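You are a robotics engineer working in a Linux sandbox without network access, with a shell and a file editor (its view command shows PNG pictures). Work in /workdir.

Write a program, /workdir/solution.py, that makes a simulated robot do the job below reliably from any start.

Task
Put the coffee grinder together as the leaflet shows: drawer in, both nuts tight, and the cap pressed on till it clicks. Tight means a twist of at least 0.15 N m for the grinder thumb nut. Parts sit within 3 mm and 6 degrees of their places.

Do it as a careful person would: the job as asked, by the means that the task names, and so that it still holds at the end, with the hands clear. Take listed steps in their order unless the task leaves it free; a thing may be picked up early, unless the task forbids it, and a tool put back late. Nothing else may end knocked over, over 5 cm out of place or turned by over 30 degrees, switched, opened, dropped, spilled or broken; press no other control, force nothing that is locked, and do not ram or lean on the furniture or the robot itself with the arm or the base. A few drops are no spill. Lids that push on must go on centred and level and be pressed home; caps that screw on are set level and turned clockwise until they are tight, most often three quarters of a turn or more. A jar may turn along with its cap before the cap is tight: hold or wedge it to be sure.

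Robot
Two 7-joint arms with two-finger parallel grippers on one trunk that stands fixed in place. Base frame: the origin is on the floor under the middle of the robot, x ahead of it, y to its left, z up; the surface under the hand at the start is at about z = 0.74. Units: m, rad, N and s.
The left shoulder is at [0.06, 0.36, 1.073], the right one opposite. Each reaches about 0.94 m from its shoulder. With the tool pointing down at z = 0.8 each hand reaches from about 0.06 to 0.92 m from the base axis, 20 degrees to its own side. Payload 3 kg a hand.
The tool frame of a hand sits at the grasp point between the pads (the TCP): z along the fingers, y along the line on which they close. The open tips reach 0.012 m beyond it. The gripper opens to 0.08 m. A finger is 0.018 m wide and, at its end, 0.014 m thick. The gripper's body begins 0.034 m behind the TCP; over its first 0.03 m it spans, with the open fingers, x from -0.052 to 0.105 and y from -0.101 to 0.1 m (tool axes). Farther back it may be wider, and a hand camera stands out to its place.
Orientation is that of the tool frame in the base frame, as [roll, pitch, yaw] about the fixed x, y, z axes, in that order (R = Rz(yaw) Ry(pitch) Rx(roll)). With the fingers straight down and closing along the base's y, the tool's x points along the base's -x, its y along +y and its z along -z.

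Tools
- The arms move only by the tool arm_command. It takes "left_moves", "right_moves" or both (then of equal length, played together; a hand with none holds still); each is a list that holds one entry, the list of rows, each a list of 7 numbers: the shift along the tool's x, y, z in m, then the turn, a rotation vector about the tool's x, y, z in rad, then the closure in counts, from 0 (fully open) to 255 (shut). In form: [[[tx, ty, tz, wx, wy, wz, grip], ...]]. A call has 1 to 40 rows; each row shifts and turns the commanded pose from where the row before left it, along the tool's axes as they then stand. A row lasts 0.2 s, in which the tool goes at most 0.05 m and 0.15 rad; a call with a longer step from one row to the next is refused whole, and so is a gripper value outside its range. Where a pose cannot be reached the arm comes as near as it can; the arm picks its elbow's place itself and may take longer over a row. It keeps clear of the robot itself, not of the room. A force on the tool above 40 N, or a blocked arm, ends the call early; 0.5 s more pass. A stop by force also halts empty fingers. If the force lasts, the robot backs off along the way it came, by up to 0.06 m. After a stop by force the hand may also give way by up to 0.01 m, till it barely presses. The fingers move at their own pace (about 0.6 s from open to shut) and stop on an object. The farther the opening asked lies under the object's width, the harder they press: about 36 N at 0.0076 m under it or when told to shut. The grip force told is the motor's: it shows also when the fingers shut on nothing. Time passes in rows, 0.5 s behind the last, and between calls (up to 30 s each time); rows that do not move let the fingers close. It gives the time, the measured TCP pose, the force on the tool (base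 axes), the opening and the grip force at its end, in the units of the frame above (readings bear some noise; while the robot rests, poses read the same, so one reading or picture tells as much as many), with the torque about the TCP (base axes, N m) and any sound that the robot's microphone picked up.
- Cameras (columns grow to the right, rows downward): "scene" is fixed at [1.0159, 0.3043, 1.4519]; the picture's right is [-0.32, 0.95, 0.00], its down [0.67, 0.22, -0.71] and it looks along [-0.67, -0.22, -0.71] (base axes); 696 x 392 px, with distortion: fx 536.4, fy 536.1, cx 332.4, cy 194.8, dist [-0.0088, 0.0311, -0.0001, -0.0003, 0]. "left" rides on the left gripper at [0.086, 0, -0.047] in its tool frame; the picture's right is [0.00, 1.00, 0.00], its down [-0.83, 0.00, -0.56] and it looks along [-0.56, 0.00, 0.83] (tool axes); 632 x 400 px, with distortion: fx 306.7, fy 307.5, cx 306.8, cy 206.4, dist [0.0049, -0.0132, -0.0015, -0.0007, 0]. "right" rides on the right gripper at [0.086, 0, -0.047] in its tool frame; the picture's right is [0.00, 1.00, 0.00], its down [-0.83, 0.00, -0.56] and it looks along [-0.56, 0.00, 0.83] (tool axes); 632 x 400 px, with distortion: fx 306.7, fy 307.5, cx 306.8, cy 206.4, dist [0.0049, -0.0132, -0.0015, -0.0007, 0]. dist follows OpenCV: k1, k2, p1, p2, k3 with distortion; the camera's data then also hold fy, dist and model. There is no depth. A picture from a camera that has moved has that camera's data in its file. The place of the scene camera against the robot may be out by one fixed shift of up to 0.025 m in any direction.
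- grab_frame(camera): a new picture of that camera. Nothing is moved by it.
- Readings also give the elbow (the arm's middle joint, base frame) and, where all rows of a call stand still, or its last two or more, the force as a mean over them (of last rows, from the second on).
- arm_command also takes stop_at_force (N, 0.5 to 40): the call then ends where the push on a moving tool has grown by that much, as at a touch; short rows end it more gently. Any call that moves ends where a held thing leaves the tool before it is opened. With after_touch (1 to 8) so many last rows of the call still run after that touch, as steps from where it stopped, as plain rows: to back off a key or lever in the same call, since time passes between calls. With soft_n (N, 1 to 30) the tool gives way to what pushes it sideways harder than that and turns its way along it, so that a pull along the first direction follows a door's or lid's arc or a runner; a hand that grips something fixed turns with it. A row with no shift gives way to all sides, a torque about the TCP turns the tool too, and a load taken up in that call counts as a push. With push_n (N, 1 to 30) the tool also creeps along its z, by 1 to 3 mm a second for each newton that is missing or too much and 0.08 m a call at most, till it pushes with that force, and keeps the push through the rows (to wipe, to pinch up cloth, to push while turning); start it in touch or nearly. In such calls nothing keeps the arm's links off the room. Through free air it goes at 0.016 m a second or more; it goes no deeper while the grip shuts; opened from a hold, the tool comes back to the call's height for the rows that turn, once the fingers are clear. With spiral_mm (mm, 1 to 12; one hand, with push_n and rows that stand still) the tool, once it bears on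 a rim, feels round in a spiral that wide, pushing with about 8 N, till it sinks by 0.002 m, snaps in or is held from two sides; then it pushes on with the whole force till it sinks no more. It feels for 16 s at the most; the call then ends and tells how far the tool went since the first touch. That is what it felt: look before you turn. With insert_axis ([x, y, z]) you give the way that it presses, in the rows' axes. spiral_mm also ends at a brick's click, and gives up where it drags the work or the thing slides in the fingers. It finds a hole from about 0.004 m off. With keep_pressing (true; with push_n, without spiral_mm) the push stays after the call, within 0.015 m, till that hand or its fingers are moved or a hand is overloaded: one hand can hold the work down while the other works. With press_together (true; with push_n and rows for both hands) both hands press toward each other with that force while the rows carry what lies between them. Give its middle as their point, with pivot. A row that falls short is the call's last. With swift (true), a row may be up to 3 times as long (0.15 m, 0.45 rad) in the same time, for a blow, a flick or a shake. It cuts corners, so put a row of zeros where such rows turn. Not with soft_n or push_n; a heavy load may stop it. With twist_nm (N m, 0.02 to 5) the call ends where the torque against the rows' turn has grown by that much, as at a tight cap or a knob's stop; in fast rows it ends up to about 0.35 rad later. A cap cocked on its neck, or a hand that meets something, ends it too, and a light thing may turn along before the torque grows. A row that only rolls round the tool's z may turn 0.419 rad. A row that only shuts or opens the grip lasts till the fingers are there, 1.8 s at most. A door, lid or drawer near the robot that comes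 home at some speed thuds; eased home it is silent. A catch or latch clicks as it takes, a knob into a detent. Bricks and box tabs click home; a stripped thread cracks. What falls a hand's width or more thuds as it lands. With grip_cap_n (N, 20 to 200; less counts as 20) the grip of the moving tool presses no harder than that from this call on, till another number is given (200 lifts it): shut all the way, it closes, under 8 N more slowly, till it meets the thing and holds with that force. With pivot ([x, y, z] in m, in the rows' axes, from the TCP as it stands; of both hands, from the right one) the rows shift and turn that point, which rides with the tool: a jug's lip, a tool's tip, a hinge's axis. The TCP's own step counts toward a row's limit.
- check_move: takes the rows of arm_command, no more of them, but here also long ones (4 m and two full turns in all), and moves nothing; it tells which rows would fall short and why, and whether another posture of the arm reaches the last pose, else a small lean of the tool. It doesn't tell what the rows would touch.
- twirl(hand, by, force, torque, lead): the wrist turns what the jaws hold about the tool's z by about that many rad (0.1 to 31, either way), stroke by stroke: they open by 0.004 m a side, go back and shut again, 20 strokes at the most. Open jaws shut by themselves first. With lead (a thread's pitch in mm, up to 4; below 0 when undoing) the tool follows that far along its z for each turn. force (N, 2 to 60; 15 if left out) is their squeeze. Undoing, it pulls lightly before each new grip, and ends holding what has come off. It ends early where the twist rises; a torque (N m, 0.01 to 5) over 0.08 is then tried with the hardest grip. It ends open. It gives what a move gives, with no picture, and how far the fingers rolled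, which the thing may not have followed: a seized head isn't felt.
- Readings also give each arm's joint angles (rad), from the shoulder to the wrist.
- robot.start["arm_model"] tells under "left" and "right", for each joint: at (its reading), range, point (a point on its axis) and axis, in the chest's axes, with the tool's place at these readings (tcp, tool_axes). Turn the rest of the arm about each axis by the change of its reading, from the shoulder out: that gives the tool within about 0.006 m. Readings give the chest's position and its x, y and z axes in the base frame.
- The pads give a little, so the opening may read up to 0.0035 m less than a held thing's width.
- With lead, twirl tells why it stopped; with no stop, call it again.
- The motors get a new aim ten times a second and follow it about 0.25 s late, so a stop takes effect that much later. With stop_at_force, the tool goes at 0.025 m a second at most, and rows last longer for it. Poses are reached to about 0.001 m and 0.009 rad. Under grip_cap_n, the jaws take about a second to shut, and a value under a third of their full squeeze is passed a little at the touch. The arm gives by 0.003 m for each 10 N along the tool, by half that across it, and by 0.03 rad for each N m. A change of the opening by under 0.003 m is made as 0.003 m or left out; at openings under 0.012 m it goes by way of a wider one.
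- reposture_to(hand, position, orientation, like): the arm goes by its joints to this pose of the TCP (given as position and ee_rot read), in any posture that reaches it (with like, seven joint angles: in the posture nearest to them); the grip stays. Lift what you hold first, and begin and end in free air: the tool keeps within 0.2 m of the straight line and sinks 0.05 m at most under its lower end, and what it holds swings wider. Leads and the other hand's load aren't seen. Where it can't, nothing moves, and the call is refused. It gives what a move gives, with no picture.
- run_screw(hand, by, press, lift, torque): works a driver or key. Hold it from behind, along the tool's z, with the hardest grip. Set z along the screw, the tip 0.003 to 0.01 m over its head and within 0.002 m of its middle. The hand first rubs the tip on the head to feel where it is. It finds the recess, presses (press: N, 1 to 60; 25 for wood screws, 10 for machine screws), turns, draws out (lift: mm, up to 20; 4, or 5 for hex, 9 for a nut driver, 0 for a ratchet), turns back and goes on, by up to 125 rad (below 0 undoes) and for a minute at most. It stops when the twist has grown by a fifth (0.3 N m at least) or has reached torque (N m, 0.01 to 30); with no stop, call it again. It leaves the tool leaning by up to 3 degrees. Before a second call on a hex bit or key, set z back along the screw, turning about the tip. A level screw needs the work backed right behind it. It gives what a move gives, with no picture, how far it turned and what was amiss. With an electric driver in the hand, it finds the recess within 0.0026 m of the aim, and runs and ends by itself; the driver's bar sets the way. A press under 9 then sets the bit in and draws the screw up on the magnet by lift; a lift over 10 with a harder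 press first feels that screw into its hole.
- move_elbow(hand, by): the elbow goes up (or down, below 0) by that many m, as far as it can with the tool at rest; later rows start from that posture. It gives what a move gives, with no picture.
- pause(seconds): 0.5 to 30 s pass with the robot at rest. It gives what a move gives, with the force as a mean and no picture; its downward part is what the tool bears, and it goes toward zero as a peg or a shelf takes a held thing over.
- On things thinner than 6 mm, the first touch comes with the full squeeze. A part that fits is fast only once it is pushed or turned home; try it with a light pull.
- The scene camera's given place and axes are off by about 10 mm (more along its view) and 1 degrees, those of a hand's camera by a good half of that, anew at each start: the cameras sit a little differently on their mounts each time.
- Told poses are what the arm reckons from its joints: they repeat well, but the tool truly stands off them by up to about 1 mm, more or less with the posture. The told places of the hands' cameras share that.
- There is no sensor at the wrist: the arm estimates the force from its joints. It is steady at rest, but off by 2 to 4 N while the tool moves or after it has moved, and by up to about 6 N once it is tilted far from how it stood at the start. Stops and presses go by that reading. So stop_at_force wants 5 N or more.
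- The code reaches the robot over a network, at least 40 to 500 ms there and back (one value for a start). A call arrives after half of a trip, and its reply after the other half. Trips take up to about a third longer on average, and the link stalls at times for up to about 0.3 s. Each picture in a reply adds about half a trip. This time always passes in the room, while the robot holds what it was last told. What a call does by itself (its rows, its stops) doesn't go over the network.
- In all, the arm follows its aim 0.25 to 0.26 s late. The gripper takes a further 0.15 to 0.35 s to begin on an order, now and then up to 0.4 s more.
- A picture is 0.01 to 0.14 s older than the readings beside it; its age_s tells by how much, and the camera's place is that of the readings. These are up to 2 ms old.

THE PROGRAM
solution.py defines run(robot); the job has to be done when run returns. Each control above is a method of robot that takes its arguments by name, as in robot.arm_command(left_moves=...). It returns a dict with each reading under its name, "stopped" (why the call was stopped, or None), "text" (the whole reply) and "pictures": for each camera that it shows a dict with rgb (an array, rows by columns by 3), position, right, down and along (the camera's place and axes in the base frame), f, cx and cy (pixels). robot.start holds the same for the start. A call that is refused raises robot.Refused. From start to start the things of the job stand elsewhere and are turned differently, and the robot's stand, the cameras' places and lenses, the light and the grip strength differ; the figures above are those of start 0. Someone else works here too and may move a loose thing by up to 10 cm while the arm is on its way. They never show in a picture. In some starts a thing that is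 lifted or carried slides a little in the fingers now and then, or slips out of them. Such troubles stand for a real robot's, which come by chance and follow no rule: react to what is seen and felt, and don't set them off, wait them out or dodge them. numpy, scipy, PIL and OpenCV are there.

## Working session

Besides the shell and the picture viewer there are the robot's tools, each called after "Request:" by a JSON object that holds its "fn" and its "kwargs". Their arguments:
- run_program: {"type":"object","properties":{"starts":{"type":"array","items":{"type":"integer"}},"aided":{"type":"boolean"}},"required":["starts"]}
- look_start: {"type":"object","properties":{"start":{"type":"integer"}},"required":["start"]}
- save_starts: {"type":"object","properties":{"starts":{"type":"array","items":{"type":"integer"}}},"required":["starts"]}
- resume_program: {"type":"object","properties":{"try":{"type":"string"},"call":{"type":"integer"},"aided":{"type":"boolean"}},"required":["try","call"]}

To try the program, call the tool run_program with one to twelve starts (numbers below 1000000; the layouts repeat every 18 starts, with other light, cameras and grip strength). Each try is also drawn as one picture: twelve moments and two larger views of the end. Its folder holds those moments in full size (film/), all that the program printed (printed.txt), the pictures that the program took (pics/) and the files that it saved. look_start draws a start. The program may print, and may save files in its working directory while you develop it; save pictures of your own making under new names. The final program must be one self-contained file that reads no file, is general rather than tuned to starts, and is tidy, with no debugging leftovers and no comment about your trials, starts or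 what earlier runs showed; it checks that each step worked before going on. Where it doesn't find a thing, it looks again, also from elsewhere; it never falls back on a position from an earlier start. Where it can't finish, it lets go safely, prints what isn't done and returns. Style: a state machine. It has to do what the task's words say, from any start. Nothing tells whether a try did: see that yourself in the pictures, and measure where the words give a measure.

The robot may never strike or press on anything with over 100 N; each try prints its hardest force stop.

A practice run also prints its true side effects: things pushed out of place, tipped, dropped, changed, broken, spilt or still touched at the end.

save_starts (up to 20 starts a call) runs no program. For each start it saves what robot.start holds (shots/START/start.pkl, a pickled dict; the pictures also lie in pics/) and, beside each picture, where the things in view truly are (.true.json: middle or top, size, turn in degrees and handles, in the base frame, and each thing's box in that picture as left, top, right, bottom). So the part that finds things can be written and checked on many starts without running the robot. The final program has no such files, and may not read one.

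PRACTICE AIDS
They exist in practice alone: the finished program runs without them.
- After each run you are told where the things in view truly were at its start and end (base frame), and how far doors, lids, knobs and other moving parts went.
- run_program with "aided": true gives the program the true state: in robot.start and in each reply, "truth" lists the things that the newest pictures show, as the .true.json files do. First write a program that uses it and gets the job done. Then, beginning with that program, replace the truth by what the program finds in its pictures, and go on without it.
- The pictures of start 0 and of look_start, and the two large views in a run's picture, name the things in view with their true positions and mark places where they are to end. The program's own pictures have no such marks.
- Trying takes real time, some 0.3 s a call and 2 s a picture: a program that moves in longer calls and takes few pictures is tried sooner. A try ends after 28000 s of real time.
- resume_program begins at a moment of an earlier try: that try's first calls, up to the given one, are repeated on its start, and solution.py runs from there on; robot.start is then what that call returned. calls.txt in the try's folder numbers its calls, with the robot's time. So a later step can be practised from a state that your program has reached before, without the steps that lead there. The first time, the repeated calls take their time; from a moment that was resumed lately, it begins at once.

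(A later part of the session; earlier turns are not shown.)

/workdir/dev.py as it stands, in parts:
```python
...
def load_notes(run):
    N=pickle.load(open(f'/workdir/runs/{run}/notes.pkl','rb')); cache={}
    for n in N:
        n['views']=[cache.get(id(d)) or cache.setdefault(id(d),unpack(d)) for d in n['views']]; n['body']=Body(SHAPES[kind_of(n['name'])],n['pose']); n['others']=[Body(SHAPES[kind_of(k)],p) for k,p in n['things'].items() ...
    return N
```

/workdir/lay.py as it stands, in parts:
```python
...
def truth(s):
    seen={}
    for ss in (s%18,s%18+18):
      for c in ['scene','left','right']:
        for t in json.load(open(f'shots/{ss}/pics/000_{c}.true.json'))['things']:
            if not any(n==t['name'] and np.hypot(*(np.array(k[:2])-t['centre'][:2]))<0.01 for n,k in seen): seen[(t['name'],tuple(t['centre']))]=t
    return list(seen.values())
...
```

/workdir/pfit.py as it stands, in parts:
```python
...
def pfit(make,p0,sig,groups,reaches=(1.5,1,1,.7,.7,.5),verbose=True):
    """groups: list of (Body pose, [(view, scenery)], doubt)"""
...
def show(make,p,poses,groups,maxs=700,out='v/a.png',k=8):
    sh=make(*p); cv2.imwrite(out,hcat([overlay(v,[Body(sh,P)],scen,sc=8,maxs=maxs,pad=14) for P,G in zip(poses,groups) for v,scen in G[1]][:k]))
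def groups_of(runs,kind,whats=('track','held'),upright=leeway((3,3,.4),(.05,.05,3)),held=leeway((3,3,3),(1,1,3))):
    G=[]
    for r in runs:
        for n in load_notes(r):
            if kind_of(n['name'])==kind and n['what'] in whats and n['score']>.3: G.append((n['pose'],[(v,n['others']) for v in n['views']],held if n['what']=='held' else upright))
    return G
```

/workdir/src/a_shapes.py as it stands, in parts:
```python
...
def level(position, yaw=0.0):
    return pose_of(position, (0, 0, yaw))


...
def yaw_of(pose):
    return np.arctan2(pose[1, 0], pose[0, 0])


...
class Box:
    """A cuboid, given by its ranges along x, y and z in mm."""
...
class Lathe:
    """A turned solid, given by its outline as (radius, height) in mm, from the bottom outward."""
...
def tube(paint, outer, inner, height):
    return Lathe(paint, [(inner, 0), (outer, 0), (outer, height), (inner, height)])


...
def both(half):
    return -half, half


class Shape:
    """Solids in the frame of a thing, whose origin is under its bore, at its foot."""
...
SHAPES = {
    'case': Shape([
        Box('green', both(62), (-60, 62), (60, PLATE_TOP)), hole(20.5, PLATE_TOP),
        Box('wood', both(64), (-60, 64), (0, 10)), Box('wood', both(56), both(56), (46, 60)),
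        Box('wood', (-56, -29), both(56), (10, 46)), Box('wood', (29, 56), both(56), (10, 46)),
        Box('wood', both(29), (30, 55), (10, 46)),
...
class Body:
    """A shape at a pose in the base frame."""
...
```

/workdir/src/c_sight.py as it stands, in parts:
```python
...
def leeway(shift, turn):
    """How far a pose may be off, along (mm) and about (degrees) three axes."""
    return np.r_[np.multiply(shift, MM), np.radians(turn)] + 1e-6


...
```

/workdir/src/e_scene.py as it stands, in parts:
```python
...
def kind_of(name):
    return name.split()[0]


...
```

```bash
cd /workdir; cat runs/014_start0/log.txt | grep -v 'track nut' | cut -c1-420
```

```text
149 == tighten nut 1 t 295.2 real 8
149 start t 295.2  pos [554.8 -40.  881.8] F [-0.5  3.9  1.2] M [-31.   1.  -3.] gap 22.6 grip 35.6 q7 -0.07 head -0.91
150 turn 0 t 298.0  pos [554.1 -40.2 881.2] F [-1.7  1.9  1.1] M [-28. -13. -13.] gap 22.8 grip 22.3 q7 -3.35 head 1.77
151    back t 300.8  pos [554.4 -39.3 881. ] F [ 0.   1.4 -1.3] M [-15.  -3.   2.] gap 28.8 grip 0.0 q7 -0.07 head -0.91
152       nut z 123.71 tool z 140.80
153 turn 1 t 304.1  pos [554.3 -39.1 879.7] F [-3.2  5.9  2.1] M [-22.  10.  -3.] gap 22.8 grip 20.8 q7 -3.35 head 1.76
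154    back t 307.7  pos [554.4 -39.1 879. ] F [-1.5  1.7 -2.7] M [ 7. -4.  6.] gap 28.8 grip 0.1 q7 -0.06 head -0.90
155       nut z 123.53 tool z 139.03
156 turn 2 t 311.3  pos [554.1 -39.  878.3] F [-1.1  1.6 -1.3] M [-17.   2.  -4.] gap 22.9 grip 22.0 q7 -3.35 head 1.77
157    back t 314.4  pos [554.4 -39.1 878.2] F [-1.1  1.6 -1.6] M [-1. -4. 10.] gap 28.9 grip 0.1 q7 -0.05 head -0.90
158       nut z 123.04 tool z 138.41
159 turn 3 t 317.8  pos [553.9 -39.2 877.7] F [-3.1  3.3  0.1] M [-27. -16. -14.] gap 23.3 grip 17.1 q7 -3.36 head 1.77
160    back t 320.9  pos [554.1 -39.4 877.3] F [-1.3  2.3 -1.3] M [-17.   2.   2.] gap 29.3 grip 0.0 q7 -0.06 head -0.91
161       nut z 123.01 tool z 137.50
162 turn 4 t 324.5  pos [554.2 -39.1 877. ] F [ 0.3  1.1 -1. ] M [  4.  21. -21.] gap 23.4 grip 17.1 q7 -3.35 head 1.77
163    back t 327.6  pos [554.3 -39.2 876.5] F [-0.7  2.6 -2. ] M [-20.  -9. -19.] gap 28.4 grip 0.1 q7 -0.07 head -0.91
164       nut z 122.23 tool z 136.60
165 turn 5 t 330.8  pos [554.3 -39.  876. ] F [-3.7  4.  -2.5] M [-30.  -1. -22.] gap 23.5 grip 17.7 q7 -3.35 head 1.76
166    back t 333.7  pos [554.  -39.5 875.7] F [-1.   0.9 -1.3] M [-3. -6.  6.] gap 28.6 grip 0.1 q7 -0.06 head -0.90
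167       nut z 121.76 tool z 135.87
168 turn 6 t 337.5  pos [554.5 -39.9 875.4] F [-2.3  1.5 -1. ] M [-11. -17.  -1.] gap 23.4 grip 17.5 q7 -3.34 head 1.77
169    back t 340.7  pos [554.2 -39.8 874.6] F [-1.1  1.3 -0.6] M [-10.   7.  -8.] gap 29.4 grip 0.1 q7 -0.07 head -0.91
170       nut z 121.37 tool z 134.81
171 turn 7 t 344.3  pos [554.4 -40.  874.5] F [-2.2  1.7 -0.7] M [-34.  -5. -18.] gap 22.9 grip 21.4 q7 -3.35 head 1.77
172    back t 347.6  pos [555.3 -39.1 874.1] F [-1.1  2.  -2. ] M [-13. -13. -13.] gap 28.9 grip 0.1 q7 -0.05 head -0.90
173       nut z 120.30 tool z 133.86
174 turn 8.0 t 349.6  pos [554.3 -39.5 874. ] F [-0.7  1.9 -0.2] M [-2. -4. -9.] gap 22.9 grip 17.4 q7 -0.43 head -1.31
175 turn 8.1 t 350.9  pos [554.4 -39.5 873.9] F [-1.8  2.4 -1.9] M [-15.   7. -15.] gap 22.9 grip 17.7 q7 -0.79 head -1.72
176 turn 8.2 t 352.2  pos [554.4 -39.5 873.8] F [-0.4  1.1 -1.3] M [-6.  7. -6.] gap 22.9 grip 17.5 q7 -1.16 head -2.11
177 turn 8.3 t 353.5  pos [554.4 -39.5 873.8] F [-2.1  0.1 -1. ] M [ 8. -6. -5.] gap 22.9 grip 17.6 q7 -1.52 head -2.52
178 turn 8.4 t 354.8  pos [554.3 -39.6 873.7] F [-2.5  1.5  0.1] M [ -3. -15.  -6.] gap 22.9 grip 17.8 q7 -1.87 head -2.91
179 turn 8.5 t 356.1  pos [554.3 -39.6 873.6] F [-1.9  2.5 -0.5] M [-27. -11. -10.] gap 22.9 grip 17.5 q7 -2.24 head 2.97
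180 turn 8.6 t 357.4  pos [554.3 -39.6 873.6] F [-0.8  1.8 -1.4] M [-18.  -8.  -8.] gap 22.9 grip 17.8 q7 -2.61 head 2.57
181 turn 8.7 t 358.6  pos [554.3 -39.6 873.5] F [-1.2  0.8 -1.1] M [ 9. -6.  5.] gap 22.9 grip 18.2 q7 -2.98 head 2.17
182 turn 8.8 t 359.9  pos [554.3 -39.6 873.7] F [-0.9  2.5 -1.8] M [-12.  10.   5.] gap 22.9 grip 18.0 q7 -3.35 head 1.77
183    back t 363.2  pos [554.4 -39.6 874.3] F [-0.6  2.2 -0.8] M [-35.   1.  -6.] gap 28.9 grip 0.0 q7 -0.05 head -0.91
184       nut z 119.92 tool z 134.15
185 turn 9.0 t 365.4  pos [554.2 -39.7 874. ] F [-0.6  1.  -1.3] M [-1. -2.  2.] gap 23.2 grip 17.5 q7 -0.42 head -1.31
186 turn 9.1 t 366.8  pos [554.1 -39.7 873.9] F [-1.4  1.  -1.2] M [ -4. -17. -19.] gap 23.2 grip 17.6 q7 -0.79 head -1.72
187 turn 9.2 t 368.0  pos [554.1 -39.7 873.8] F [-1.6  1.6 -1.4] M [-11. -22.  -9.] gap 23.2 grip 17.4 q7 -1.16 head -2.12
188 turn 9.3 t 369.3  pos [554.  -39.6 873.8] F [-1.1  3.8 -0.8] M [-21.  -4.  -8.] gap 23.2 grip 17.7 q7 -1.51 head -2.52
189 turn 9.4 t 370.6  pos [554.1 -39.5 873.6] F [-0.6  3.1 -1.1] M [-29.   6.  -7.] gap 23.2 grip 17.8 q7 -1.88 head -2.92
190 turn 9.5 t 371.9  pos [554.1 -39.4 873.5] F [-0.4  2.5 -1.2] M [-27.  14.  12.] gap 23.2 grip 17.7 q7 -2.25 head 2.97
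191 turn 9.6 t 373.2  pos [554.1 -39.4 873.5] F [ 1.   1.9 -2.2] M [-24.  17. -15.] gap 23.2 grip 17.8 q7 -2.62 head 2.57
192 turn 9.7 t 374.5  pos [554.2 -39.3 873.4] F [-0.7  3.1 -0.1] M [-44.   7.   1.] gap 23.2 grip 17.1 q7 -2.98 head 2.17
193 turn 9.8 t 375.9  pos [554.2 -39.2 873.4] F [ 0.9  2.2 -2.1] M [-30.  10.   6.] gap 23.2 grip 17.1 q7 -3.34 head 1.77
194    back t 379.0  pos [554.8 -39.5 874.1] F [-0.2  2.4 -1.4] M [-15. -11.   0.] gap 29.2 grip 0.1 q7 -0.06 head -0.90
195       nut z 119.40 tool z 134.18
196 turn 10.0 t 381.6  pos [554.6 -39.7 873.9] F [-1.1  2.2 -1.2] M [ -1. -10.  11.] gap 23.2 grip 17.1 q7 -0.43 head -1.32
197 turn 10.1 t 383.0  pos [554.4 -39.7 873.9] F [-1.2  0.  -2. ] M [19.  8. -2.] gap 23.2 grip 17.2 q7 -0.78 head -1.71
198 turn 10.2 t 384.3  pos [554.3 -39.7 873.8] F [-0.2  3.1 -1.6] M [-22.  17.   3.] gap 23.2 grip 17.8 q7 -1.15 head -2.12
199 turn 10.3 t 385.6  pos [554.1 -39.7 873.7] F [-0.5  1.2 -2.5] M [-5. -4.  9.] gap 23.2 grip 17.9 q7 -1.51 head -2.52
200 turn 10.4 t 386.9  pos [554.3 -39.5 873.8] F [-0.7  1.5 -0.8] M [18. 10. -3.] gap 23.2 grip 17.5 q7 -1.88 head -2.91
201 turn 10.5 t 388.3  pos [554.3 -39.4 873.8] F [-0.5  2.4  0.3] M [-31.  10.  14.] gap 23.5 grip 18.5 q7 -2.24 head 2.97
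202 turn 10.6 t 389.6  pos [554.  -39.3 874. ] F [-1.3  4.2 -0.1] M [-25. -28.  12.] gap 23.2 grip 17.3 q7 -2.60 head 2.57
203 turn 10.7 t 391.7  pos [554.1 -39.2 874.2] F [ 0.2  1.5 -2.2] M [-24.   1. -18.] gap 22.8 grip 20.2 q7 -2.97 head 2.17
204 turn 10.8 t 393.6  pos [554.4 -40.  874.2] F [-1.3  0.2 -2.2] M [-37.  -3.   0.] gap 23.3 grip 20.3 q7 -3.34 head 1.77
205    back t 396.6  pos [554.7 -40.  873.9] F [ 0.2  1.7 -1.5] M [-12.  11.   0.] gap 29.3 grip 0.1 q7 -0.06 head -0.91
206       nut z 118.80 tool z 134.19
207 turn 11.0 t 398.5  pos [554.4 -39.  873.9] F [-1.2  2.3 -0.9] M [ -1. -14.  -8.] gap 23.5 grip 18.5 q7 -0.42 head -1.31
208 turn 11.1 t 399.8  pos [554.5 -39.7 874.3] F [-1.3  2.3 -1.3] M [-28.   3.   1.] gap 23.3 grip 17.6 q7 -0.79 head -1.71
209 turn 11.2 t 401.8  pos [554.6 -39.4 874.2] F [-2.6  1.2 -0.1] M [-20. -12.  12.] gap 22.8 grip 21.0 q7 -1.15 head -2.11
210 turn 11.3 t 403.6  pos [554.5 -39.5 874.4] F [-2.6  2.6 -0.5] M [-28. -35. -21.] gap 23.2 grip 19.0 q7 -1.52 head -2.51
211 turn 11.4 t 404.9  pos [554.2 -39.6 874.5] F [-2.1  2.5 -1.9] M [-3.  7. -4.] gap 23.4 grip 20.3 q7 -1.88 head -2.91
212 turn 11.5 t 406.1  pos [554.5 -39.6 874.4] F [-1.3  1.8  0.2] M [ -6. -18.  10.] gap 23.3 grip 19.6 q7 -2.24 head 2.97
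213 turn 11.6 t 407.4  pos [554.2 -39.5 874.4] F [-0.4  1.3 -1.5] M [-35.   3.   5.] gap 22.9 grip 18.1 q7 -2.59 head 2.57
214 turn 11.7 t 408.7  pos [554.2 -39.4 874.5] F [-1.1  1.7 -1.3] M [-29.  -9. -15.] gap 23.2 grip 18.6 q7 -2.97 head 2.17
215 turn 11.8 t 410.0  pos [554.4 -39.5 874.3] F [ 0.9  1.1 -0.6] M [-16.  -2.   3.] gap 23.4 grip 19.5 q7 -3.33 head 1.77
216    back t 413.1  pos [554.8 -39.4 874.5] F [-1.1  2.7 -1.5] M [-22. -18.   0.] gap 29.3 grip 0.1 q7 -0.06 head -0.90
217       nut z 119.09 tool z 134.45
218 turn 12.0 t 414.9  pos [554.5 -39.6 874.5] F [-1.2  1.9 -1.9] M [-13. -11.  13.] gap 23.5 grip 18.0 q7 -0.43 head -1.31
219 turn 12.1 t 416.2  pos [554.5 -40.3 874.5] F [-0.4  1.4 -0.8] M [-24.   5.  29.] gap 23.3 grip 17.4 q7 -0.78 head -1.71
220 turn 12.2 t 418.2  pos [554.7 -39.4 874.2] F [-1.1  2.9 -1.1] M [-36.   0.   7.] gap 22.8 grip 20.8 q7 -1.15 head -2.11
221 turn 12.3 t 420.1  pos [554.5 -39.6 874.4] F [-1.2  0.8 -0.7] M [ 4. 10.  1.] gap 23.2 grip 19.4 q7 -1.51 head -2.51
222 turn 12.4 t 421.4  pos [554.5 -39.7 874.5] F [-2.5  2.6 -0.5] M [ -9. -15.  12.] gap 23.4 grip 20.7 q7 -1.87 head -2.91
223 turn 12.5 t 422.6  pos [553.9 -39.6 874.3] F [-2.4  0.2 -2. ] M [-11. -10.   2.] gap 23.3 grip 19.6 q7 -2.24 head 2.97
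224 turn 12.6 t 423.9  pos [553.9 -39.4 874.4] F [-2.6  2.9 -1.5] M [-12. -10.  -8.] gap 22.9 grip 18.3 q7 -2.60 head 2.57
225 turn 12.7 t 425.2  pos [554.3 -39.6 874.4] F [-0.9  1.8  0.1] M [-17.   8.  -9.] gap 23.2 grip 19.3 q7 -2.97 head 2.17
226 turn 12.8 t 426.5  pos [554.3 -39.5 874.4] F [ 0.3  1.7 -1. ] M [-21.   3. -10.] gap 23.4 grip 20.3 q7 -3.35 head 1.77
227    back t 429.4  pos [555.  -39.3 873.2] F [-1.3  1.7 -1.6] M [-37.  -6. -13.] gap 29.3 grip 0.0 q7 -0.05 head -0.91
228       nut z 119.45 tool z 133.90
229     text: fingers rolled: 1.204 strokes: 2 stopped: the twist at the wrist rose to the torque asked for
229 twirl t 446.8 the twist at the wrist rose to the torque asked for pos [554.2 -39.5 874. ] F [-0.3 -0.2 -1.2] M [12.  0.  3.] gap 37.0 grip 0.1 q7 -0.27 head -1.14
229 {'stopped': 'the twist at the wrist rose to the torque asked for', 't': 446.8, 'fingers rolled': 1.204, 'strokes': 2, 'pictures': {}}
230 END real 901
```

```bash
cd /workdir; cat > t_f.py <<'EOF'
from pfit import *
N=load_notes('012_start0')
def grp(name,calls,doubt,z=None):
    ns=[[n for n in N if n['call']==c][-1] for c in calls]; P=ns[0]['things'][name].copy()
    if z is not None: P=level([*P[:2,3],z],yaw_of(P))
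    return (P,[(n['views'][-1],[Body(SHAPES[kind_of(k)],p) for k,p in n['things'].items() if k!=name]) for n in ns],doubt)
def spindle(r2,z2,r,ch,rt,H): return Shape([Lathe(None,[(0,0),(12.6,0),(12.9,6),(11.8,11),(r2,z2),(r,z2+.01),(r,H-ch),(rt,H),(0,H)])],0)
d=leeway((2,2,.1),(.3,.3,.01))
G=[grp('spindle',[107,109,115,98],d,.8),grp('spindle',[136,145,147],d,.8),grp('spindle',[164,166,155],d,.8)]
p,P=pfit(spindle,[5.1,29.3,3.9,2.6,2.6,104],[1,2,.3,2,.5,2],G,reaches=(2.5,2,1.5,1,1,.7,.5)); show(spindle,p,P,G,420,k=10); print([x[:3,3]*1e3 for x in P],[n['things']['case'][:3,3]*1e3 for n in N if n['call'] in(115,145,164)][::2])
def nut(R,r,H,h): return Shape([Lathe('grey',[(r,0),(8,0),(8,h),(R,h),(R,H),(r,H)])],0)
G=groups_of(['012_start0'],'nut',('track',),upright=leeway((3,3,.1),(.05,.05,3)))
for g in G:
    if g[0][2,3]>.8: g[0][2,3]=.86
p,P=pfit(nut,[11.6,3.25,14,3],[1,1,1,2],G); show(nut,p,P,G,300,'v/b.png')
def cap(R,h,r1,z1,r2,z2,H): return Shape([Lathe('red',[(0,0),(R,0),(R,h),(r1,z1),(r2,z2),(0,H)])],0)
G=groups_of(['012_start0'],'cap',upright=leeway((3,3,.1),(.05,.05,3)))[:1]; p,P=pfit(cap,[9,10.6,7.8,13.2,5,15.2,16],[.5]*7,G)
def spacer(R,r,H): return Shape([tube('dark',R,r,H)],0)
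G=groups_of(['012_start0'],'spacer',('track',),upright=leeway((3,3,.1),(.05,.05,3))); p,P=pfit(spacer,[9,4.35,20],[.5]*3,G)
def crank(R,r,H,w,t,x): return Shape([tube('grey',R,r,H),Box('grey',(8,72),both(w),(0,t)),Lathe('red',SHAPES['crank'].solids[-1].corners*1e3,at=(x,0,0))],2*np.pi)
G=groups_of(['012_start0'],'crank',upright=leeway((3,3,.1),(.05,.05,3)))[:3]; p,P=pfit(crank,[9.3,4.25,16,5.3,4.5,70],[.5]*6,G); show(crank,p,P,G,600,'v/c.png')
EOF
OMP_NUM_THREADS=1 python3 t_f.py; python3 -c "
from lay import truth
for t in truth(0)[:12]: print(t['name'],t['size'],t['foot_top_z'])"
```

```text
params [  5.11  27.91   4.     2.69   2.51 104.05] 
    sd [0.06 0.23 0.03 0.2  0.04 0.1 ] median miss mm 0.105
  pose change [ 0.44 -1.12 -0.02] [ 0.08  0.12 -0.  ]
  pose change [-0.58 -0.54 -0.03] [0.23 0.08 0.  ]
  pose change [ 0.34 -1.25  0.05] [0.16 0.17 0.  ]
[array([505.9 , -40.79, 799.98]), array([505.53, -40.65, 799.97]), array([505.63, -40.11, 800.05])] [array([505.64, -41.46, 740.01]), array([506.33, -41.61, 740.14]), array([505.49, -40.4 , 740.  ])]
params [11.06  3.25 14.45  4.29] 
    sd [0.05 0.05 0.15 0.21] median miss mm 0.088
  pose change [-0.32  0.46  0.02] [0. 0. 0.]
  pose change [ 1.34  1.58 -0.  ] [-0.  0. -0.]
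  pose change [-0.1   0.49  0.01] [0. 0. 0.]
  pose change [ 2.82 -1.23 -0.  ] [ 0.  0. -0.]
params [ 9.01 10.65  7.69 13.09  5.24 15.42 16.  ] 
    sd [0.1  0.43 0.34 0.41 0.21 0.23 0.5 ] median miss mm 0.146
  pose change [-0.01 -0.04  0.  ] [ 0. -0.  0.]
params [ 9.01  4.44 20.2 ] 
    sd [0.06 0.07 0.3 ] median miss mm 0.083
  pose change [0.08 0.01 0.01] [-0.  0.  0.]
  pose change [-0.    0.05 -0.  ] [-0. -0.  0.]
params [ 9.49  4.28 15.92  5.25  4.4  69.93] 
    sd [0.06 0.06 0.14 0.05 0.13 0.19] median miss mm 0.101
  pose change [0.1 0.  0.1] [ 0.01 -0.03 -0.07]
  pose change [-0.18 -0.06  0.16] [-0.05  0.16 -0.32]
  pose change [-0.07 -0.1   0.08] [-0.17  0.07 -0.18]
grinder case [0.128, 0.124, 0.131] [0.74, 0.871]
grounds drawer [0.066, 0.108, 0.036] [0.74, 0.776]
grinding ring [0.04, 0.04, 0.024] [0.74, 0.764]
grinder spindle [0.026, 0.026, 0.104] [0.746, 0.85]
brass hopper [0.074, 0.072, 0.036] [0.74, 0.776]
green bridge [0.124, 0.02, 0.008] [0.752, 0.76]
black spacer [0.018, 0.017, 0.02] [0.74, 0.76]
grinder crank [0.093, 0.027, 0.038] [0.74, 0.778]
grinder thumb nut [0.024, 0.024, 0.014] [0.74, 0.754]
grinder thumb nut [0.024, 0.024, 0.014] [0.74, 0.754]
red dome cap [0.018, 0.018, 0.016] [0.74, 0.756]
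grinder leaflet [0.42, 0.193, 0.265] [0.74, 1.005]
```

View /workdir/v/a.png

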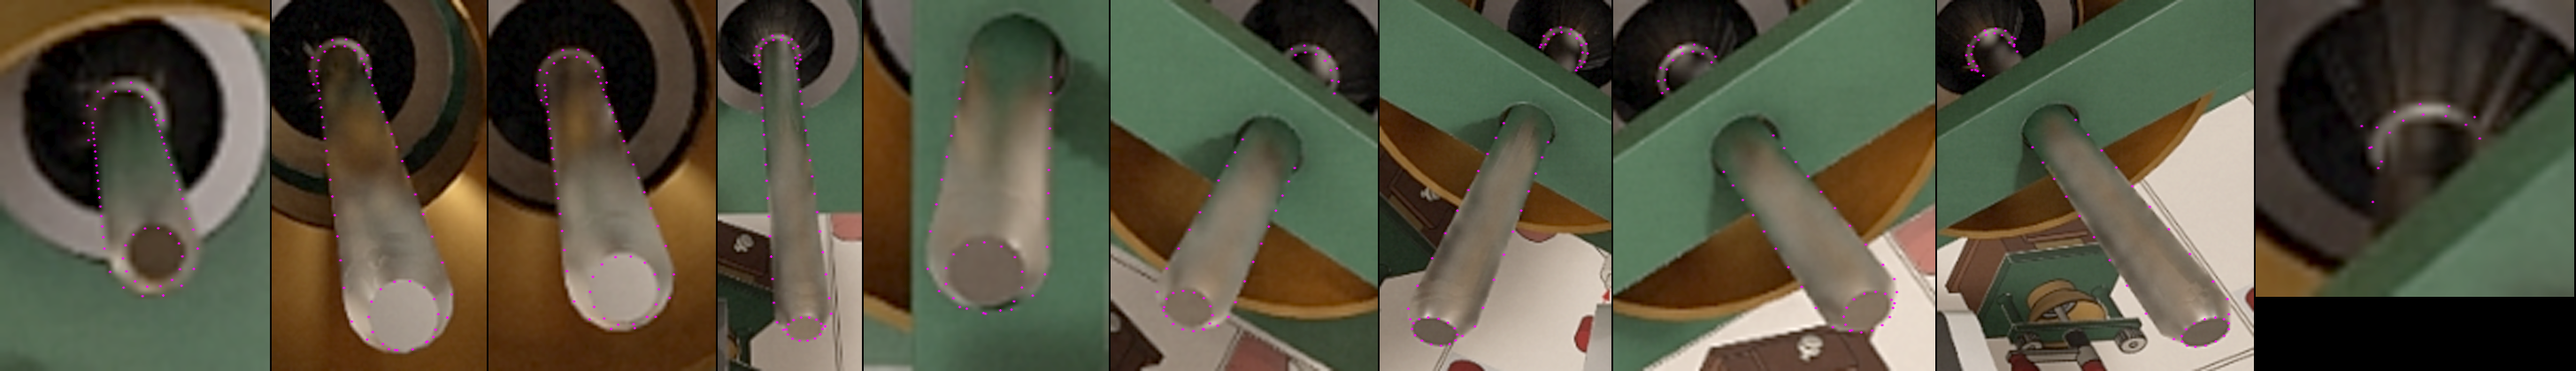

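```bash
cd /workdir; ls; wc -l src/*; cat build.py
```

```text
ba.py
build.py
delta0.npy
dev.py
dv.py
explore_lib.py
lay.py
m_case.py
m_parts.py
meas.py
mont.py
pfit.py
pics
runs
shots
solution.py
src
start0
t_ba.py
t_br.py
t_col.py
t_det.py
t_dr.py
t_f.py
t_flip.py
t_n.py
t_plan.py
t_scene.py
tab.py
v
x_exp.py
x_log.py
x_track.py
  300 src/a_shapes.py
  161 src/b_views.py
  274 src/c_sight.py
  148 src/d_arm.py
  204 src/e_scene.py
  297 src/f_plan.py
  352 src/g_job.py
 1736 total
import glob,sys,base64,re,os
src=''.join(open(f).read() for f in sorted(glob.glob('/workdir/src/[a-z]_*.py')))
args=sys.argv[1:]
if not args:
    src=re.sub(r'^ *note\(.*\)\n','',src,flags=re.M)
for f in args:
    if f.endswith('.pkl'): src+='\nimport base64\nRESUME=base64.b64decode(%r)\nRESUME_AT=%d\n'%(base64.b64encode(open(f,'rb').read()),int(os.path.basename(f)[:3]))
    else: src+='\n\n'+open(f).read()
compile(src,'solution.py','exec'); open('/workdir/solution.py','w').write(src); print(len(src.splitlines()),'lines')
```

```bash
cd /workdir; cat src/a_shapes.py src/b_views.py
```

```text
"""Puts the coffee grinder together, step by step as its leaflet shows.

The hand cameras calibrate themselves on a survey of the table. Each part is found by matching
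a solid model of it to the pictures, carried with a grasp that is clear and in reach at both
ends, lined up by sight, set in by touch and then checked. A state machine runs the steps.
"""
import functools
import itertools
from dataclasses import dataclass, field

import cv2
import numpy as np
from scipy.optimize import least_squares
from scipy.spatial import cKDTree
from scipy.spatial.transform import Rotation

MM = 0.001
UP = np.array([0.0, 0.0, 1.0])


class Trouble(Exception):
    """A step did not go as planned; the state machine decides how to go on."""


# ---------------------------------------------------------------------------------------------
# Poses and solids
# ---------------------------------------------------------------------------------------------

def pose_of(position=(0, 0, 0), turn=(0, 0, 0)):
    """The 4 x 4 pose with this position and rotation vector."""
    pose = np.eye(4)
    pose[:3, :3] = Rotation.from_rotvec(turn).as_matrix()
    pose[:3, 3] = position
    return pose


def level(position, yaw=0.0):
    return pose_of(position, (0, 0, yaw))


def inverse(pose):
    return np.linalg.inv(pose)


def place(pose, points):
    return points @ pose[:3, :3].T + pose[:3, 3]


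def shifted(pose, shift):
    return pose_of(shift) @ pose


def raised(pose, height):
    return shifted(pose, height * UP)


def turn_of(pose):
    return Rotation.from_matrix(pose[:3, :3]).as_rotvec()


def yaw_of(pose):
    return np.arctan2(pose[1, 0], pose[0, 0])


def wrap(angle):
    return (angle + np.pi) % (2 * np.pi) - np.pi


def norm(vectors):
    return np.linalg.norm(vectors, axis=-1)


def unit(vectors):
    return vectors / np.maximum(norm(vectors), 1e-12)[..., None]


def spread(low, high, step):
    """Evenly spaced values from low to high, both included."""
    return np.linspace(low, high, max(2, int(np.ceil(abs(high - low) / step)) + 1))


def grid(*axes):
    return np.stack(np.meshgrid(*axes, indexing='ij'), -1)


class Box:
    """A cuboid, given by its ranges along x, y and z in mm."""

    def __init__(self, paint, x, y, z):
        self.paint = paint
        self.low, self.high = np.sort([x, y, z]).T * MM
        points, tangents = [], []
        for axis, i, j in itertools.product(range(3), (0, 1), (0, 1)):
            count = int(np.clip((self.high - self.low)[axis] / (5 * MM), 2, 20))
            share = np.zeros((count, 3))
            share[:, axis] = (np.arange(count) + 1) / (count + 1)
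            share[:, (axis + 1) % 3], share[:, (axis + 2) % 3] = i, j
            points.append(self.low + share * (self.high - self.low))
            tangents.append(np.tile(np.eye(3)[axis], (count, 1)))
        self._edges = np.vstack(points), np.vstack(tangents)

    def edges(self, eye):
        return self._edges

    def surface(self, step):
        points = grid(*[spread(a, b, step) for a, b in zip(self.low, self.high)]).reshape(-1, 3)
        return points[(np.isclose(points, self.low) | np.isclose(points, self.high)).any(1)]

    def hit(self, origins, directions, skip):
        """How far each ray runs to the first face beyond skip; inf where it meets none."""
        directions = np.where(np.abs(directions) < 1e-9, 1e-9, directions)
        a, b = (self.low - origins) / directions, (self.high - origins) / directions
        enter, leave = np.minimum(a, b).max(1), np.maximum(a, b).min(1)
        met = (leave > enter + 1e-5) & (leave > skip)
        return np.where(met, np.where(enter > skip, enter, leave), np.inf)

    def distance(self, points):
        outside = np.maximum(self.low - points, points - self.high)
        return norm(np.maximum(outside, 0)) + np.minimum(outside.max(-1), 0)


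class Lathe:
    """A turned solid, given by its outline as (radius, height) in mm, from the bottom outward."""

    def __init__(self, paint, outline, at=(0, 0, 0), turn=(0, 0, 0)):
        self.paint = paint
        self.pose = pose_of(np.array(at) * MM, turn)
        self.back = inverse(self.pose)
        self.corners = np.array(outline, float) * MM
        self.sides = np.roll(self.corners, -1, 0) - self.corners

    def edges(self, eye):
        """Points and tangents of the sharp rims and of the outline seen from the eye."""
        x, y, height = place(self.back, eye)
        off, bearing = max(np.hypot(x, y), 1e-9), np.arctan2(y, x)
        points, tangents = [], []
        for (r, z), side, before in zip(self.corners, self.sides, np.roll(self.sides, 1, 0)):
            if r > 0:
                count = int(np.clip(r / (0.5 * MM), 14, 48))
                angle = np.linspace(0, 2 * np.pi, count, endpoint=False)
                if unit(side) @ unit(before) > 0.8:
                    out = off * np.cos(angle - bearing) - r
                    facing = [s[1] * out - s[0] * (height - z) for s in (side, before)]
                    angle = angle[facing[0] * facing[1] < 0]
                points.append(np.c_[r * np.cos(angle), r * np.sin(angle), z + 0 * angle])
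                tangents.append(np.c_[-np.sin(angle), np.cos(angle), 0 * angle])
            if abs(side[1]) > 1.5 * MM and max(r, r + side[0]) > 0:
                slope = side[0] / side[1]
                cosine = (r + slope * (height - z)) / off
                count = int(np.clip(abs(side[1]) / (2.5 * MM), 1, 16))
                radii, heights = ([r, z] + np.outer(np.arange(count) + 0.5, side) / count).T
                for sign in (-1, 1) if abs(cosine) < 1 else ():
                    angle = bearing + sign * np.arccos(cosine)
                    c, s = np.cos(angle), np.sin(angle)
                    points.append(np.c_[radii * c, radii * s, heights])
                    tangents.append(np.tile(unit(np.array([slope * c, slope * s, 1])), (count, 1)))
        return place(self.pose, np.vstack(points)), np.vstack(tangents) @ self.pose[:3, :3].T

    def surface(self, step):
        rings = []
        for corner, side in zip(self.corners, self.sides):
            for r, z in corner + np.outer(spread(0, 1, step / norm(side))[:-1], side):
                angle = spread(0, 2 * np.pi, min(0.8, step / max(r, 1e-4)))[:-1]
                rings.append(np.c_[r * np.cos(angle), r * np.sin(angle), z + 0 * angle])
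        return place(self.pose, np.vstack(rings))

    def hit(self, origins, directions, skip):
        o, d = place(self.back, origins), directions @ self.pose[:3, :3]
        first = np.full(len(o), np.inf)
        with np.errstate(divide='ignore', invalid='ignore'):
            for (r, z), (dr, dz) in zip(self.corners, self.sides):
                if dz == 0:
                    t = (z - o[:, 2]) / d[:, 2]
                    found = [(t, (norm(o[:, :2] + t[:, None] * d[:, :2]) - r) / dr)]
                else:
                    radius, growth = r + dr / dz * (o[:, 2] - z), dr / dz * d[:, 2]
                    a = (d[:, :2] ** 2).sum(1) - growth ** 2
                    b = (o[:, :2] * d[:, :2]).sum(1) - radius * growth
                    root = np.sqrt(b * b - a * ((o[:, :2] ** 2).sum(1) - radius ** 2) - 1e-16)
                    found = [(t, (o[:, 2] + t * d[:, 2] - z) / dz)
                             for t in ((root - b) / a, (-root - b) / a)]
                for t, share in found:
                    first = np.where((t > skip) & (t < first) & (abs(share - 0.5) <= 0.5), t, first)
        return first


def tube(paint, outer, inner, height):
    return Lathe(paint, [(inner, 0), (outer, 0), (outer, height), (inner, height)])


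def hole(radius, height, x=0):
    """The dark mouth of a bore in a level face."""
    return Lathe('dark', [(0, height), (radius, height), (0, height + 0.05)], at=(x, 0, 0))


def both(half):
    return -half, half


class Shape:
    """Solids in the frame of a thing, whose origin is under its bore, at its foot."""

    def __init__(self, solids, period):
        self.solids = solids
        self.period = period    # it looks the same after this turn about z; 0 if it is round
        self.cloud = np.vstack([s.surface(3 * MM) for s in solids])
        self.middle = (self.cloud.min(0) + self.cloud.max(0)) / 2
        self.radius = norm(self.cloud - self.middle).max()

    def edges(self, eye):
        points, tangents = zip(*[s.edges(eye) for s in self.solids])
        return np.vstack(points), np.vstack(tangents)

    def hit(self, origins, directions, skip=0.4 * MM):
        """For each ray, the distance to the first solid that it meets, and which one that is."""
        hits = np.array([s.hit(origins, directions, skip) for s in self.solids])
        return hits.min(0), hits.argmin(0)


STUD_X, STUD_TOP, PLATE_TOP, SPINDLE_TOP = 50, 131, 72, 164

SHAPES = {
    'case': Shape([
        Box('green', both(62), (-60, 62), (60, PLATE_TOP)), hole(20.5, PLATE_TOP),
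        Box('wood', both(64), (-60, 64), (0, 10)), Box('wood', both(56), both(56), (46, 60)),
        Box('wood', (-56, -29), both(56), (10, 46)), Box('wood', (29, 56), both(56), (10, 46)),
        Box('wood', both(29), (30, 55), (10, 46)),
        *[Lathe(None, [(0, 79), (5.5, 79), (5.5, 112), (3, 112), (3, 130), (2, STUD_TOP),
                       (0, STUD_TOP)], at=(x, 0, 0)) for x in both(STUD_X)]], 2 * np.pi),
    'drawer': Shape([
        Box('wood', (-27.5, -23.7), (0, 81.5), (0.5, 33)),
        Box('wood', (23.7, 27.5), (0, 81.5), (0.5, 33)),
        Box('wood', both(23.7), (77.7, 81.5), (0.5, 33)),
        Box('wood', both(23.7), (0, 77.7), (0.5, 4)),
        Box('wood', both(33), (-7.6, 0), (0, 35.6)),
        Lathe('grey', [(0, 8), (3.8, 8), (3.8, 17), (8, 17), (8, 24.5), (0, 27)],
              at=(0, 0, 18), turn=(np.pi / 2, 0, 0))], 2 * np.pi),
    'ring': Shape([tube('grey', 19.5, 13.5, 24), hole(13.5, 24)], 0),
    'spindle': Shape([Lathe(None, [(0, 0), (12.6, 0), (12.9, 6), (11.8, 11), (5.1, 29.3), (3.9, 29.3),
                                   (3.9, 101.4), (2.6, 104), (0, 104)])], 0),
    'block': Shape([Box('wood', both(28), both(28), (0, 20)), hole(13.8, 20)], np.pi / 2),
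    'hopper': Shape([Lathe('brass', [(21, 0), (23.6, 0), (23.6, 12), (32.9, 23.5), (37, 36),
                                     (34.8, 36), (30.9, 24), (21, 12)])], 0),
    'bridge': Shape([Box('green', both(62), both(10), (0, 8)), hole(4.6, 8),
                     *[hole(3.6, 8, x) for x in both(STUD_X)]], np.pi),
    'rest': Shape([Box('wood', (x - 4, x + 4), both(20), (0, 12)) for x in both(35)], np.pi),
    'nut': Shape([Lathe('grey', [(3.25, 0), (8, 0), (8, 3), (11.6, 3), (11.6, 14), (3.25, 14)]),
                  hole(3.25, 14)], 0),
    'spacer': Shape([tube('dark', 9, 4.35, 20)], 0),
    'crank': Shape([
        tube('grey', 9.3, 4.25, 16), hole(4.25, 16), Box('grey', (8, 72), both(5.3), (0, 4.5)),
        Lathe('red', [(0, 4.5), (7.8, 4.5), (7.8, 10), (12.8, 21), (13.6, 28), (12.4, 32),
                      (10.3, 35), (5, 37.5), (0, 38)], at=(70, 0, 0))], 2 * np.pi),
    'cap': Shape([Lathe('red', [(0, 0), (9, 0), (9, 10.6), (7.8, 13.2), (5, 15.2), (0, 16)])], 0),
}


@dataclass(eq=False)
class Body:
    """A shape at a pose in the base frame."""
    shape: Shape
    pose: np.ndarray

    @property
    def position(self):
        return self.pose[:3, 3]

    @property
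    def middle(self):
        return place(self.pose, self.shape.middle)

    @property
    def cloud(self):
        return place(self.pose, self.shape.cloud)

    def hides(self, points, eye):
        """Which of the points this body keeps the eye from seeing."""
        toward = unit(eye - points)
        near = norm(np.cross(self.middle - points, toward)) < self.shape.radius + MM
        hidden = np.zeros(len(points), bool)
        if near.any():
            reach, _ = self.shape.hit(place(inverse(self.pose), points[near]),
                                      toward[near] @ self.pose[:3, :3])
            hidden[near] = reach < norm(eye - points[near])
        return hidden


def finger_boxes(gap, grown=0.0):
    """The two fingers at this opening, in the tool frame, grown by so many mm."""
    inner = gap / MM / 2
    return [Box(None, both(half + grown), (side * (inner - grown), side * (inner + thick + grown)),
                (back, front + grown))
            for side in (-1, 1)
            for half, thick, back, front in ((9, 14, -5, 12), (10, 20, -13, -5), (11, 27, -34, -13))]


HAND_BOXES = [
    Box(None, both(21), both(101), (-64, -34)), Box(None, both(32), both(104), (-105, -64)),
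    Box(None, (-52, -20), both(16), (-82, -46)), Box(None, (75, 110), both(14), (-82, -47)),
    Box(None, (20, 100), both(16), (-110, -70)), Box(None, both(48), both(48), (-250, -105))]


# ---------------------------------------------------------------------------------------------
# Pictures and the calibration of the hand cameras
# ---------------------------------------------------------------------------------------------

TABLE = 0.74
WORK_AREA = (0.18, 0.96), (-0.46, 0.40)


@dataclass(eq=False)
class Eye:
    """What is learnt about one hand camera."""
    correction: np.ndarray = field(default_factory=lambda: np.eye(4))
    white: np.ndarray = field(default_factory=lambda: np.full(3, 110.0))
    seats: list = field(default_factory=list)

    @property
    def seat(self):
        """The camera's told pose in the tool frame, averaged over the pictures so far."""
        seats = np.array(self.seats)
        return pose_of(seats[:, :3, 3].mean(0),
                       Rotation.from_matrix(seats[:, :3, :3]).mean().as_rotvec())


class View:
    """One picture, with the camera's pose and the fingers that stand in it."""

    def __init__(self, eye, picture, tool, gap):
        axes = np.array([picture['right'], picture['down'], picture['along']], float).T
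        self.told = pose_of(picture['position'], Rotation.from_matrix(axes).as_rotvec())
        self.eye = eye
        eye.seats.append(inverse(tool) @ self.told)
        self.tool = self.told @ inverse(eye.seat)
        self.fingers = Body(Shape(finger_boxes(gap, 1.5), 0), self.tool)
        self.focal = np.array([picture['f'], picture.get('fy', picture['f'])], float)
        self.centre = np.array([picture['cx'], picture['cy']], float)
        self.distortion = np.array(picture.get('dist', np.zeros(5)), float)
        self.rgb = np.ascontiguousarray(picture['rgb'])
        self.image = cv2.GaussianBlur(self.rgb.astype(np.float32), (0, 0), 0.6)
        self.size = np.array(self.rgb.shape[1::-1])
        self.features = None

    @property
    def pose(self):
        return self.told @ self.eye.correction

    def project(self, points):
        """Pixels of points in the base frame; far outside the picture for those out of sight."""
        local = place(inverse(self.pose), points)
        flat = local[..., :2] / np.maximum(local[..., 2:], 1e-6)
        flat[np.abs(flat).max(-1) > 1.6] = 1.6
        x, y = flat[..., 0], flat[..., 1]
        k1, k2, p1, p2, k3 = self.distortion
        r = x * x + y * y
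        gain = 1 + r * (k1 + r * (k2 + r * k3))
        bent = np.stack([x * gain + 2 * p1 * x * y + p2 * (r + 2 * x * x),
                         y * gain + 2 * p2 * x * y + p1 * (r + 2 * y * y)], -1)
        return bent * self.focal + self.centre

    def rays(self, pixels):
        """Unit rays through these pixels, in the camera's axes."""
        flat = (np.reshape(pixels, (-1, 1, 2)) - self.centre) / self.focal
        flat = cv2.undistortPoints(flat, np.eye(3), self.distortion)[:, 0]
        return unit(np.c_[flat, np.ones(len(flat))])

    def holds(self, pixels, border=3):
        return ((pixels >= border) & (pixels < self.size - 1 - border)).all(-1)

    def sees(self, points, scenery):
        """Which points are in the picture and hidden by nothing."""
        seen = self.holds(self.project(points))
        for body in (self.fingers, *scenery):
            if seen.any():
                seen[seen] = ~body.hides(points[seen], self.pose[:3, 3])
        return seen

    def pixel_size(self, point):
        return norm(point - self.pose[:3, 3]) / self.focal[0]

    def colours(self, points):
        """Colours at these points, as shares of the table's colour."""
        return sample(self.image, self.project(points)[:, None])[:, 0] / self.eye.white

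    def keypoints(self):
        if self.features is None:
            grey = cv2.cvtColor(self.rgb, cv2.COLOR_RGB2GRAY)
            grey = np.clip(grey * (120.0 / grey.mean()), 0, 255).astype(np.uint8)
            sift = cv2.SIFT_create(2000, contrastThreshold=0.015, enable_precise_upscale=True)
            keys, descriptors = sift.detectAndCompute(grey, None)
            pixels = np.array([key.pt for key in keys])
            self.features = (self.rays(pixels), descriptors) if len(keys) > 1 else ([], None)
        return self.features


def sample(image, pixels, mode=cv2.INTER_LINEAR):
    return cv2.remap(image, pixels.astype(np.float32), None, mode, borderMode=cv2.BORDER_REPLICATE)


def matched_rays(first, second):
    (rays_a, descriptors_a), (rays_b, descriptors_b) = first.keypoints(), second.keypoints()
    if not len(rays_a) or not len(rays_b):
        return np.zeros((0, 3)), np.zeros((0, 3))
    good = [best for best, other in cv2.BFMatcher().knnMatch(descriptors_a, descriptors_b, k=2)
            if best.distance < 0.75 * other.distance]
    return rays_a[[m.queryIdx for m in good]], rays_b[[m.trainIdx for m in good]]


def triangulate(first, second, rays_a, rays_b):
    """Where matched rays meet, and by how many pixels they miss each other."""
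    pose_a, pose_b = first.pose, second.pose
    a, b = rays_a @ pose_a[:3, :3].T, rays_b @ pose_b[:3, :3].T
    base = pose_b[:3, 3] - pose_a[:3, 3]
    across_a, across_b = np.cross(unit(base), a), np.cross(unit(base), b)
    miss = (across_a * b).sum(1) / np.hypot(norm(across_a), norm(across_b))
    cosine = (a * b).sum(1)
    depth = (a @ base - cosine * (b @ base)) / np.maximum(1 - cosine ** 2, 1e-9)
    return pose_a[:3, 3] + a * depth[:, None], miss * first.focal[0], depth


def calibrate(views):
    """Corrects the cameras' mounts so that matched features agree; returns these as points."""
    pairs = []
    for first, second in itertools.combinations(views, 2):
        if norm(first.told[:3, 3] - second.told[:3, 3]) > 0.06:
            a, b = matched_rays(first, second)
            points, miss, depth = triangulate(first, second, a, b)
            keep = (abs(miss) < 20) & (depth > 0.13) & (points[:, 2] > TABLE - 0.15)
            if keep.sum() >= 5:
                pairs.append((first, second, a[keep], b[keep]))
    if len(pairs) < 3:
        raise Trouble('the pictures share too few features to calibrate the cameras')
    eyes = list(dict.fromkeys(view.eye for view in views))
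    doubt = np.tile([7 * MM] * 3 + [0.012] * 3, len(eyes))

    def misses(values):
        for eye, value in zip(eyes, (values * doubt).reshape(-1, 6)):
            eye.correction = pose_of(value[:3], value[3:])
        return np.concatenate([triangulate(*pair)[1] for pair in pairs] + [0.3 * values])

    values = np.zeros(len(doubt))
    for scale in (5, 2, 0.5):
        values = least_squares(misses, values, loss='cauchy', f_scale=scale).x
    misses(values)
    met = [triangulate(*pair) for pair in pairs]
    return np.vstack([points[abs(miss) < 1] for points, miss, _ in met])


def table_grid(step):
    return grid(*[np.arange(low, high, step) for low, high in WORK_AREA], [TABLE])[:, :, 0]


def balance_white(views, scenery):
    """Takes each camera's measure of colour from the grey table top."""
    points = table_grid(0.012).reshape(-1, 3)
    for eye in {view.eye for view in views}:
        colours = np.vstack([view.colours(points)[view.sees(points, scenery)]
                             for view in views if view.eye is eye]) * eye.white
        greyish = (colours.max(1) < 1.45 * colours.min(1)) & (colours.min(1) > 20)
        if greyish.sum() > 100:
            eye.white = np.median(colours[greyish], 0)
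```

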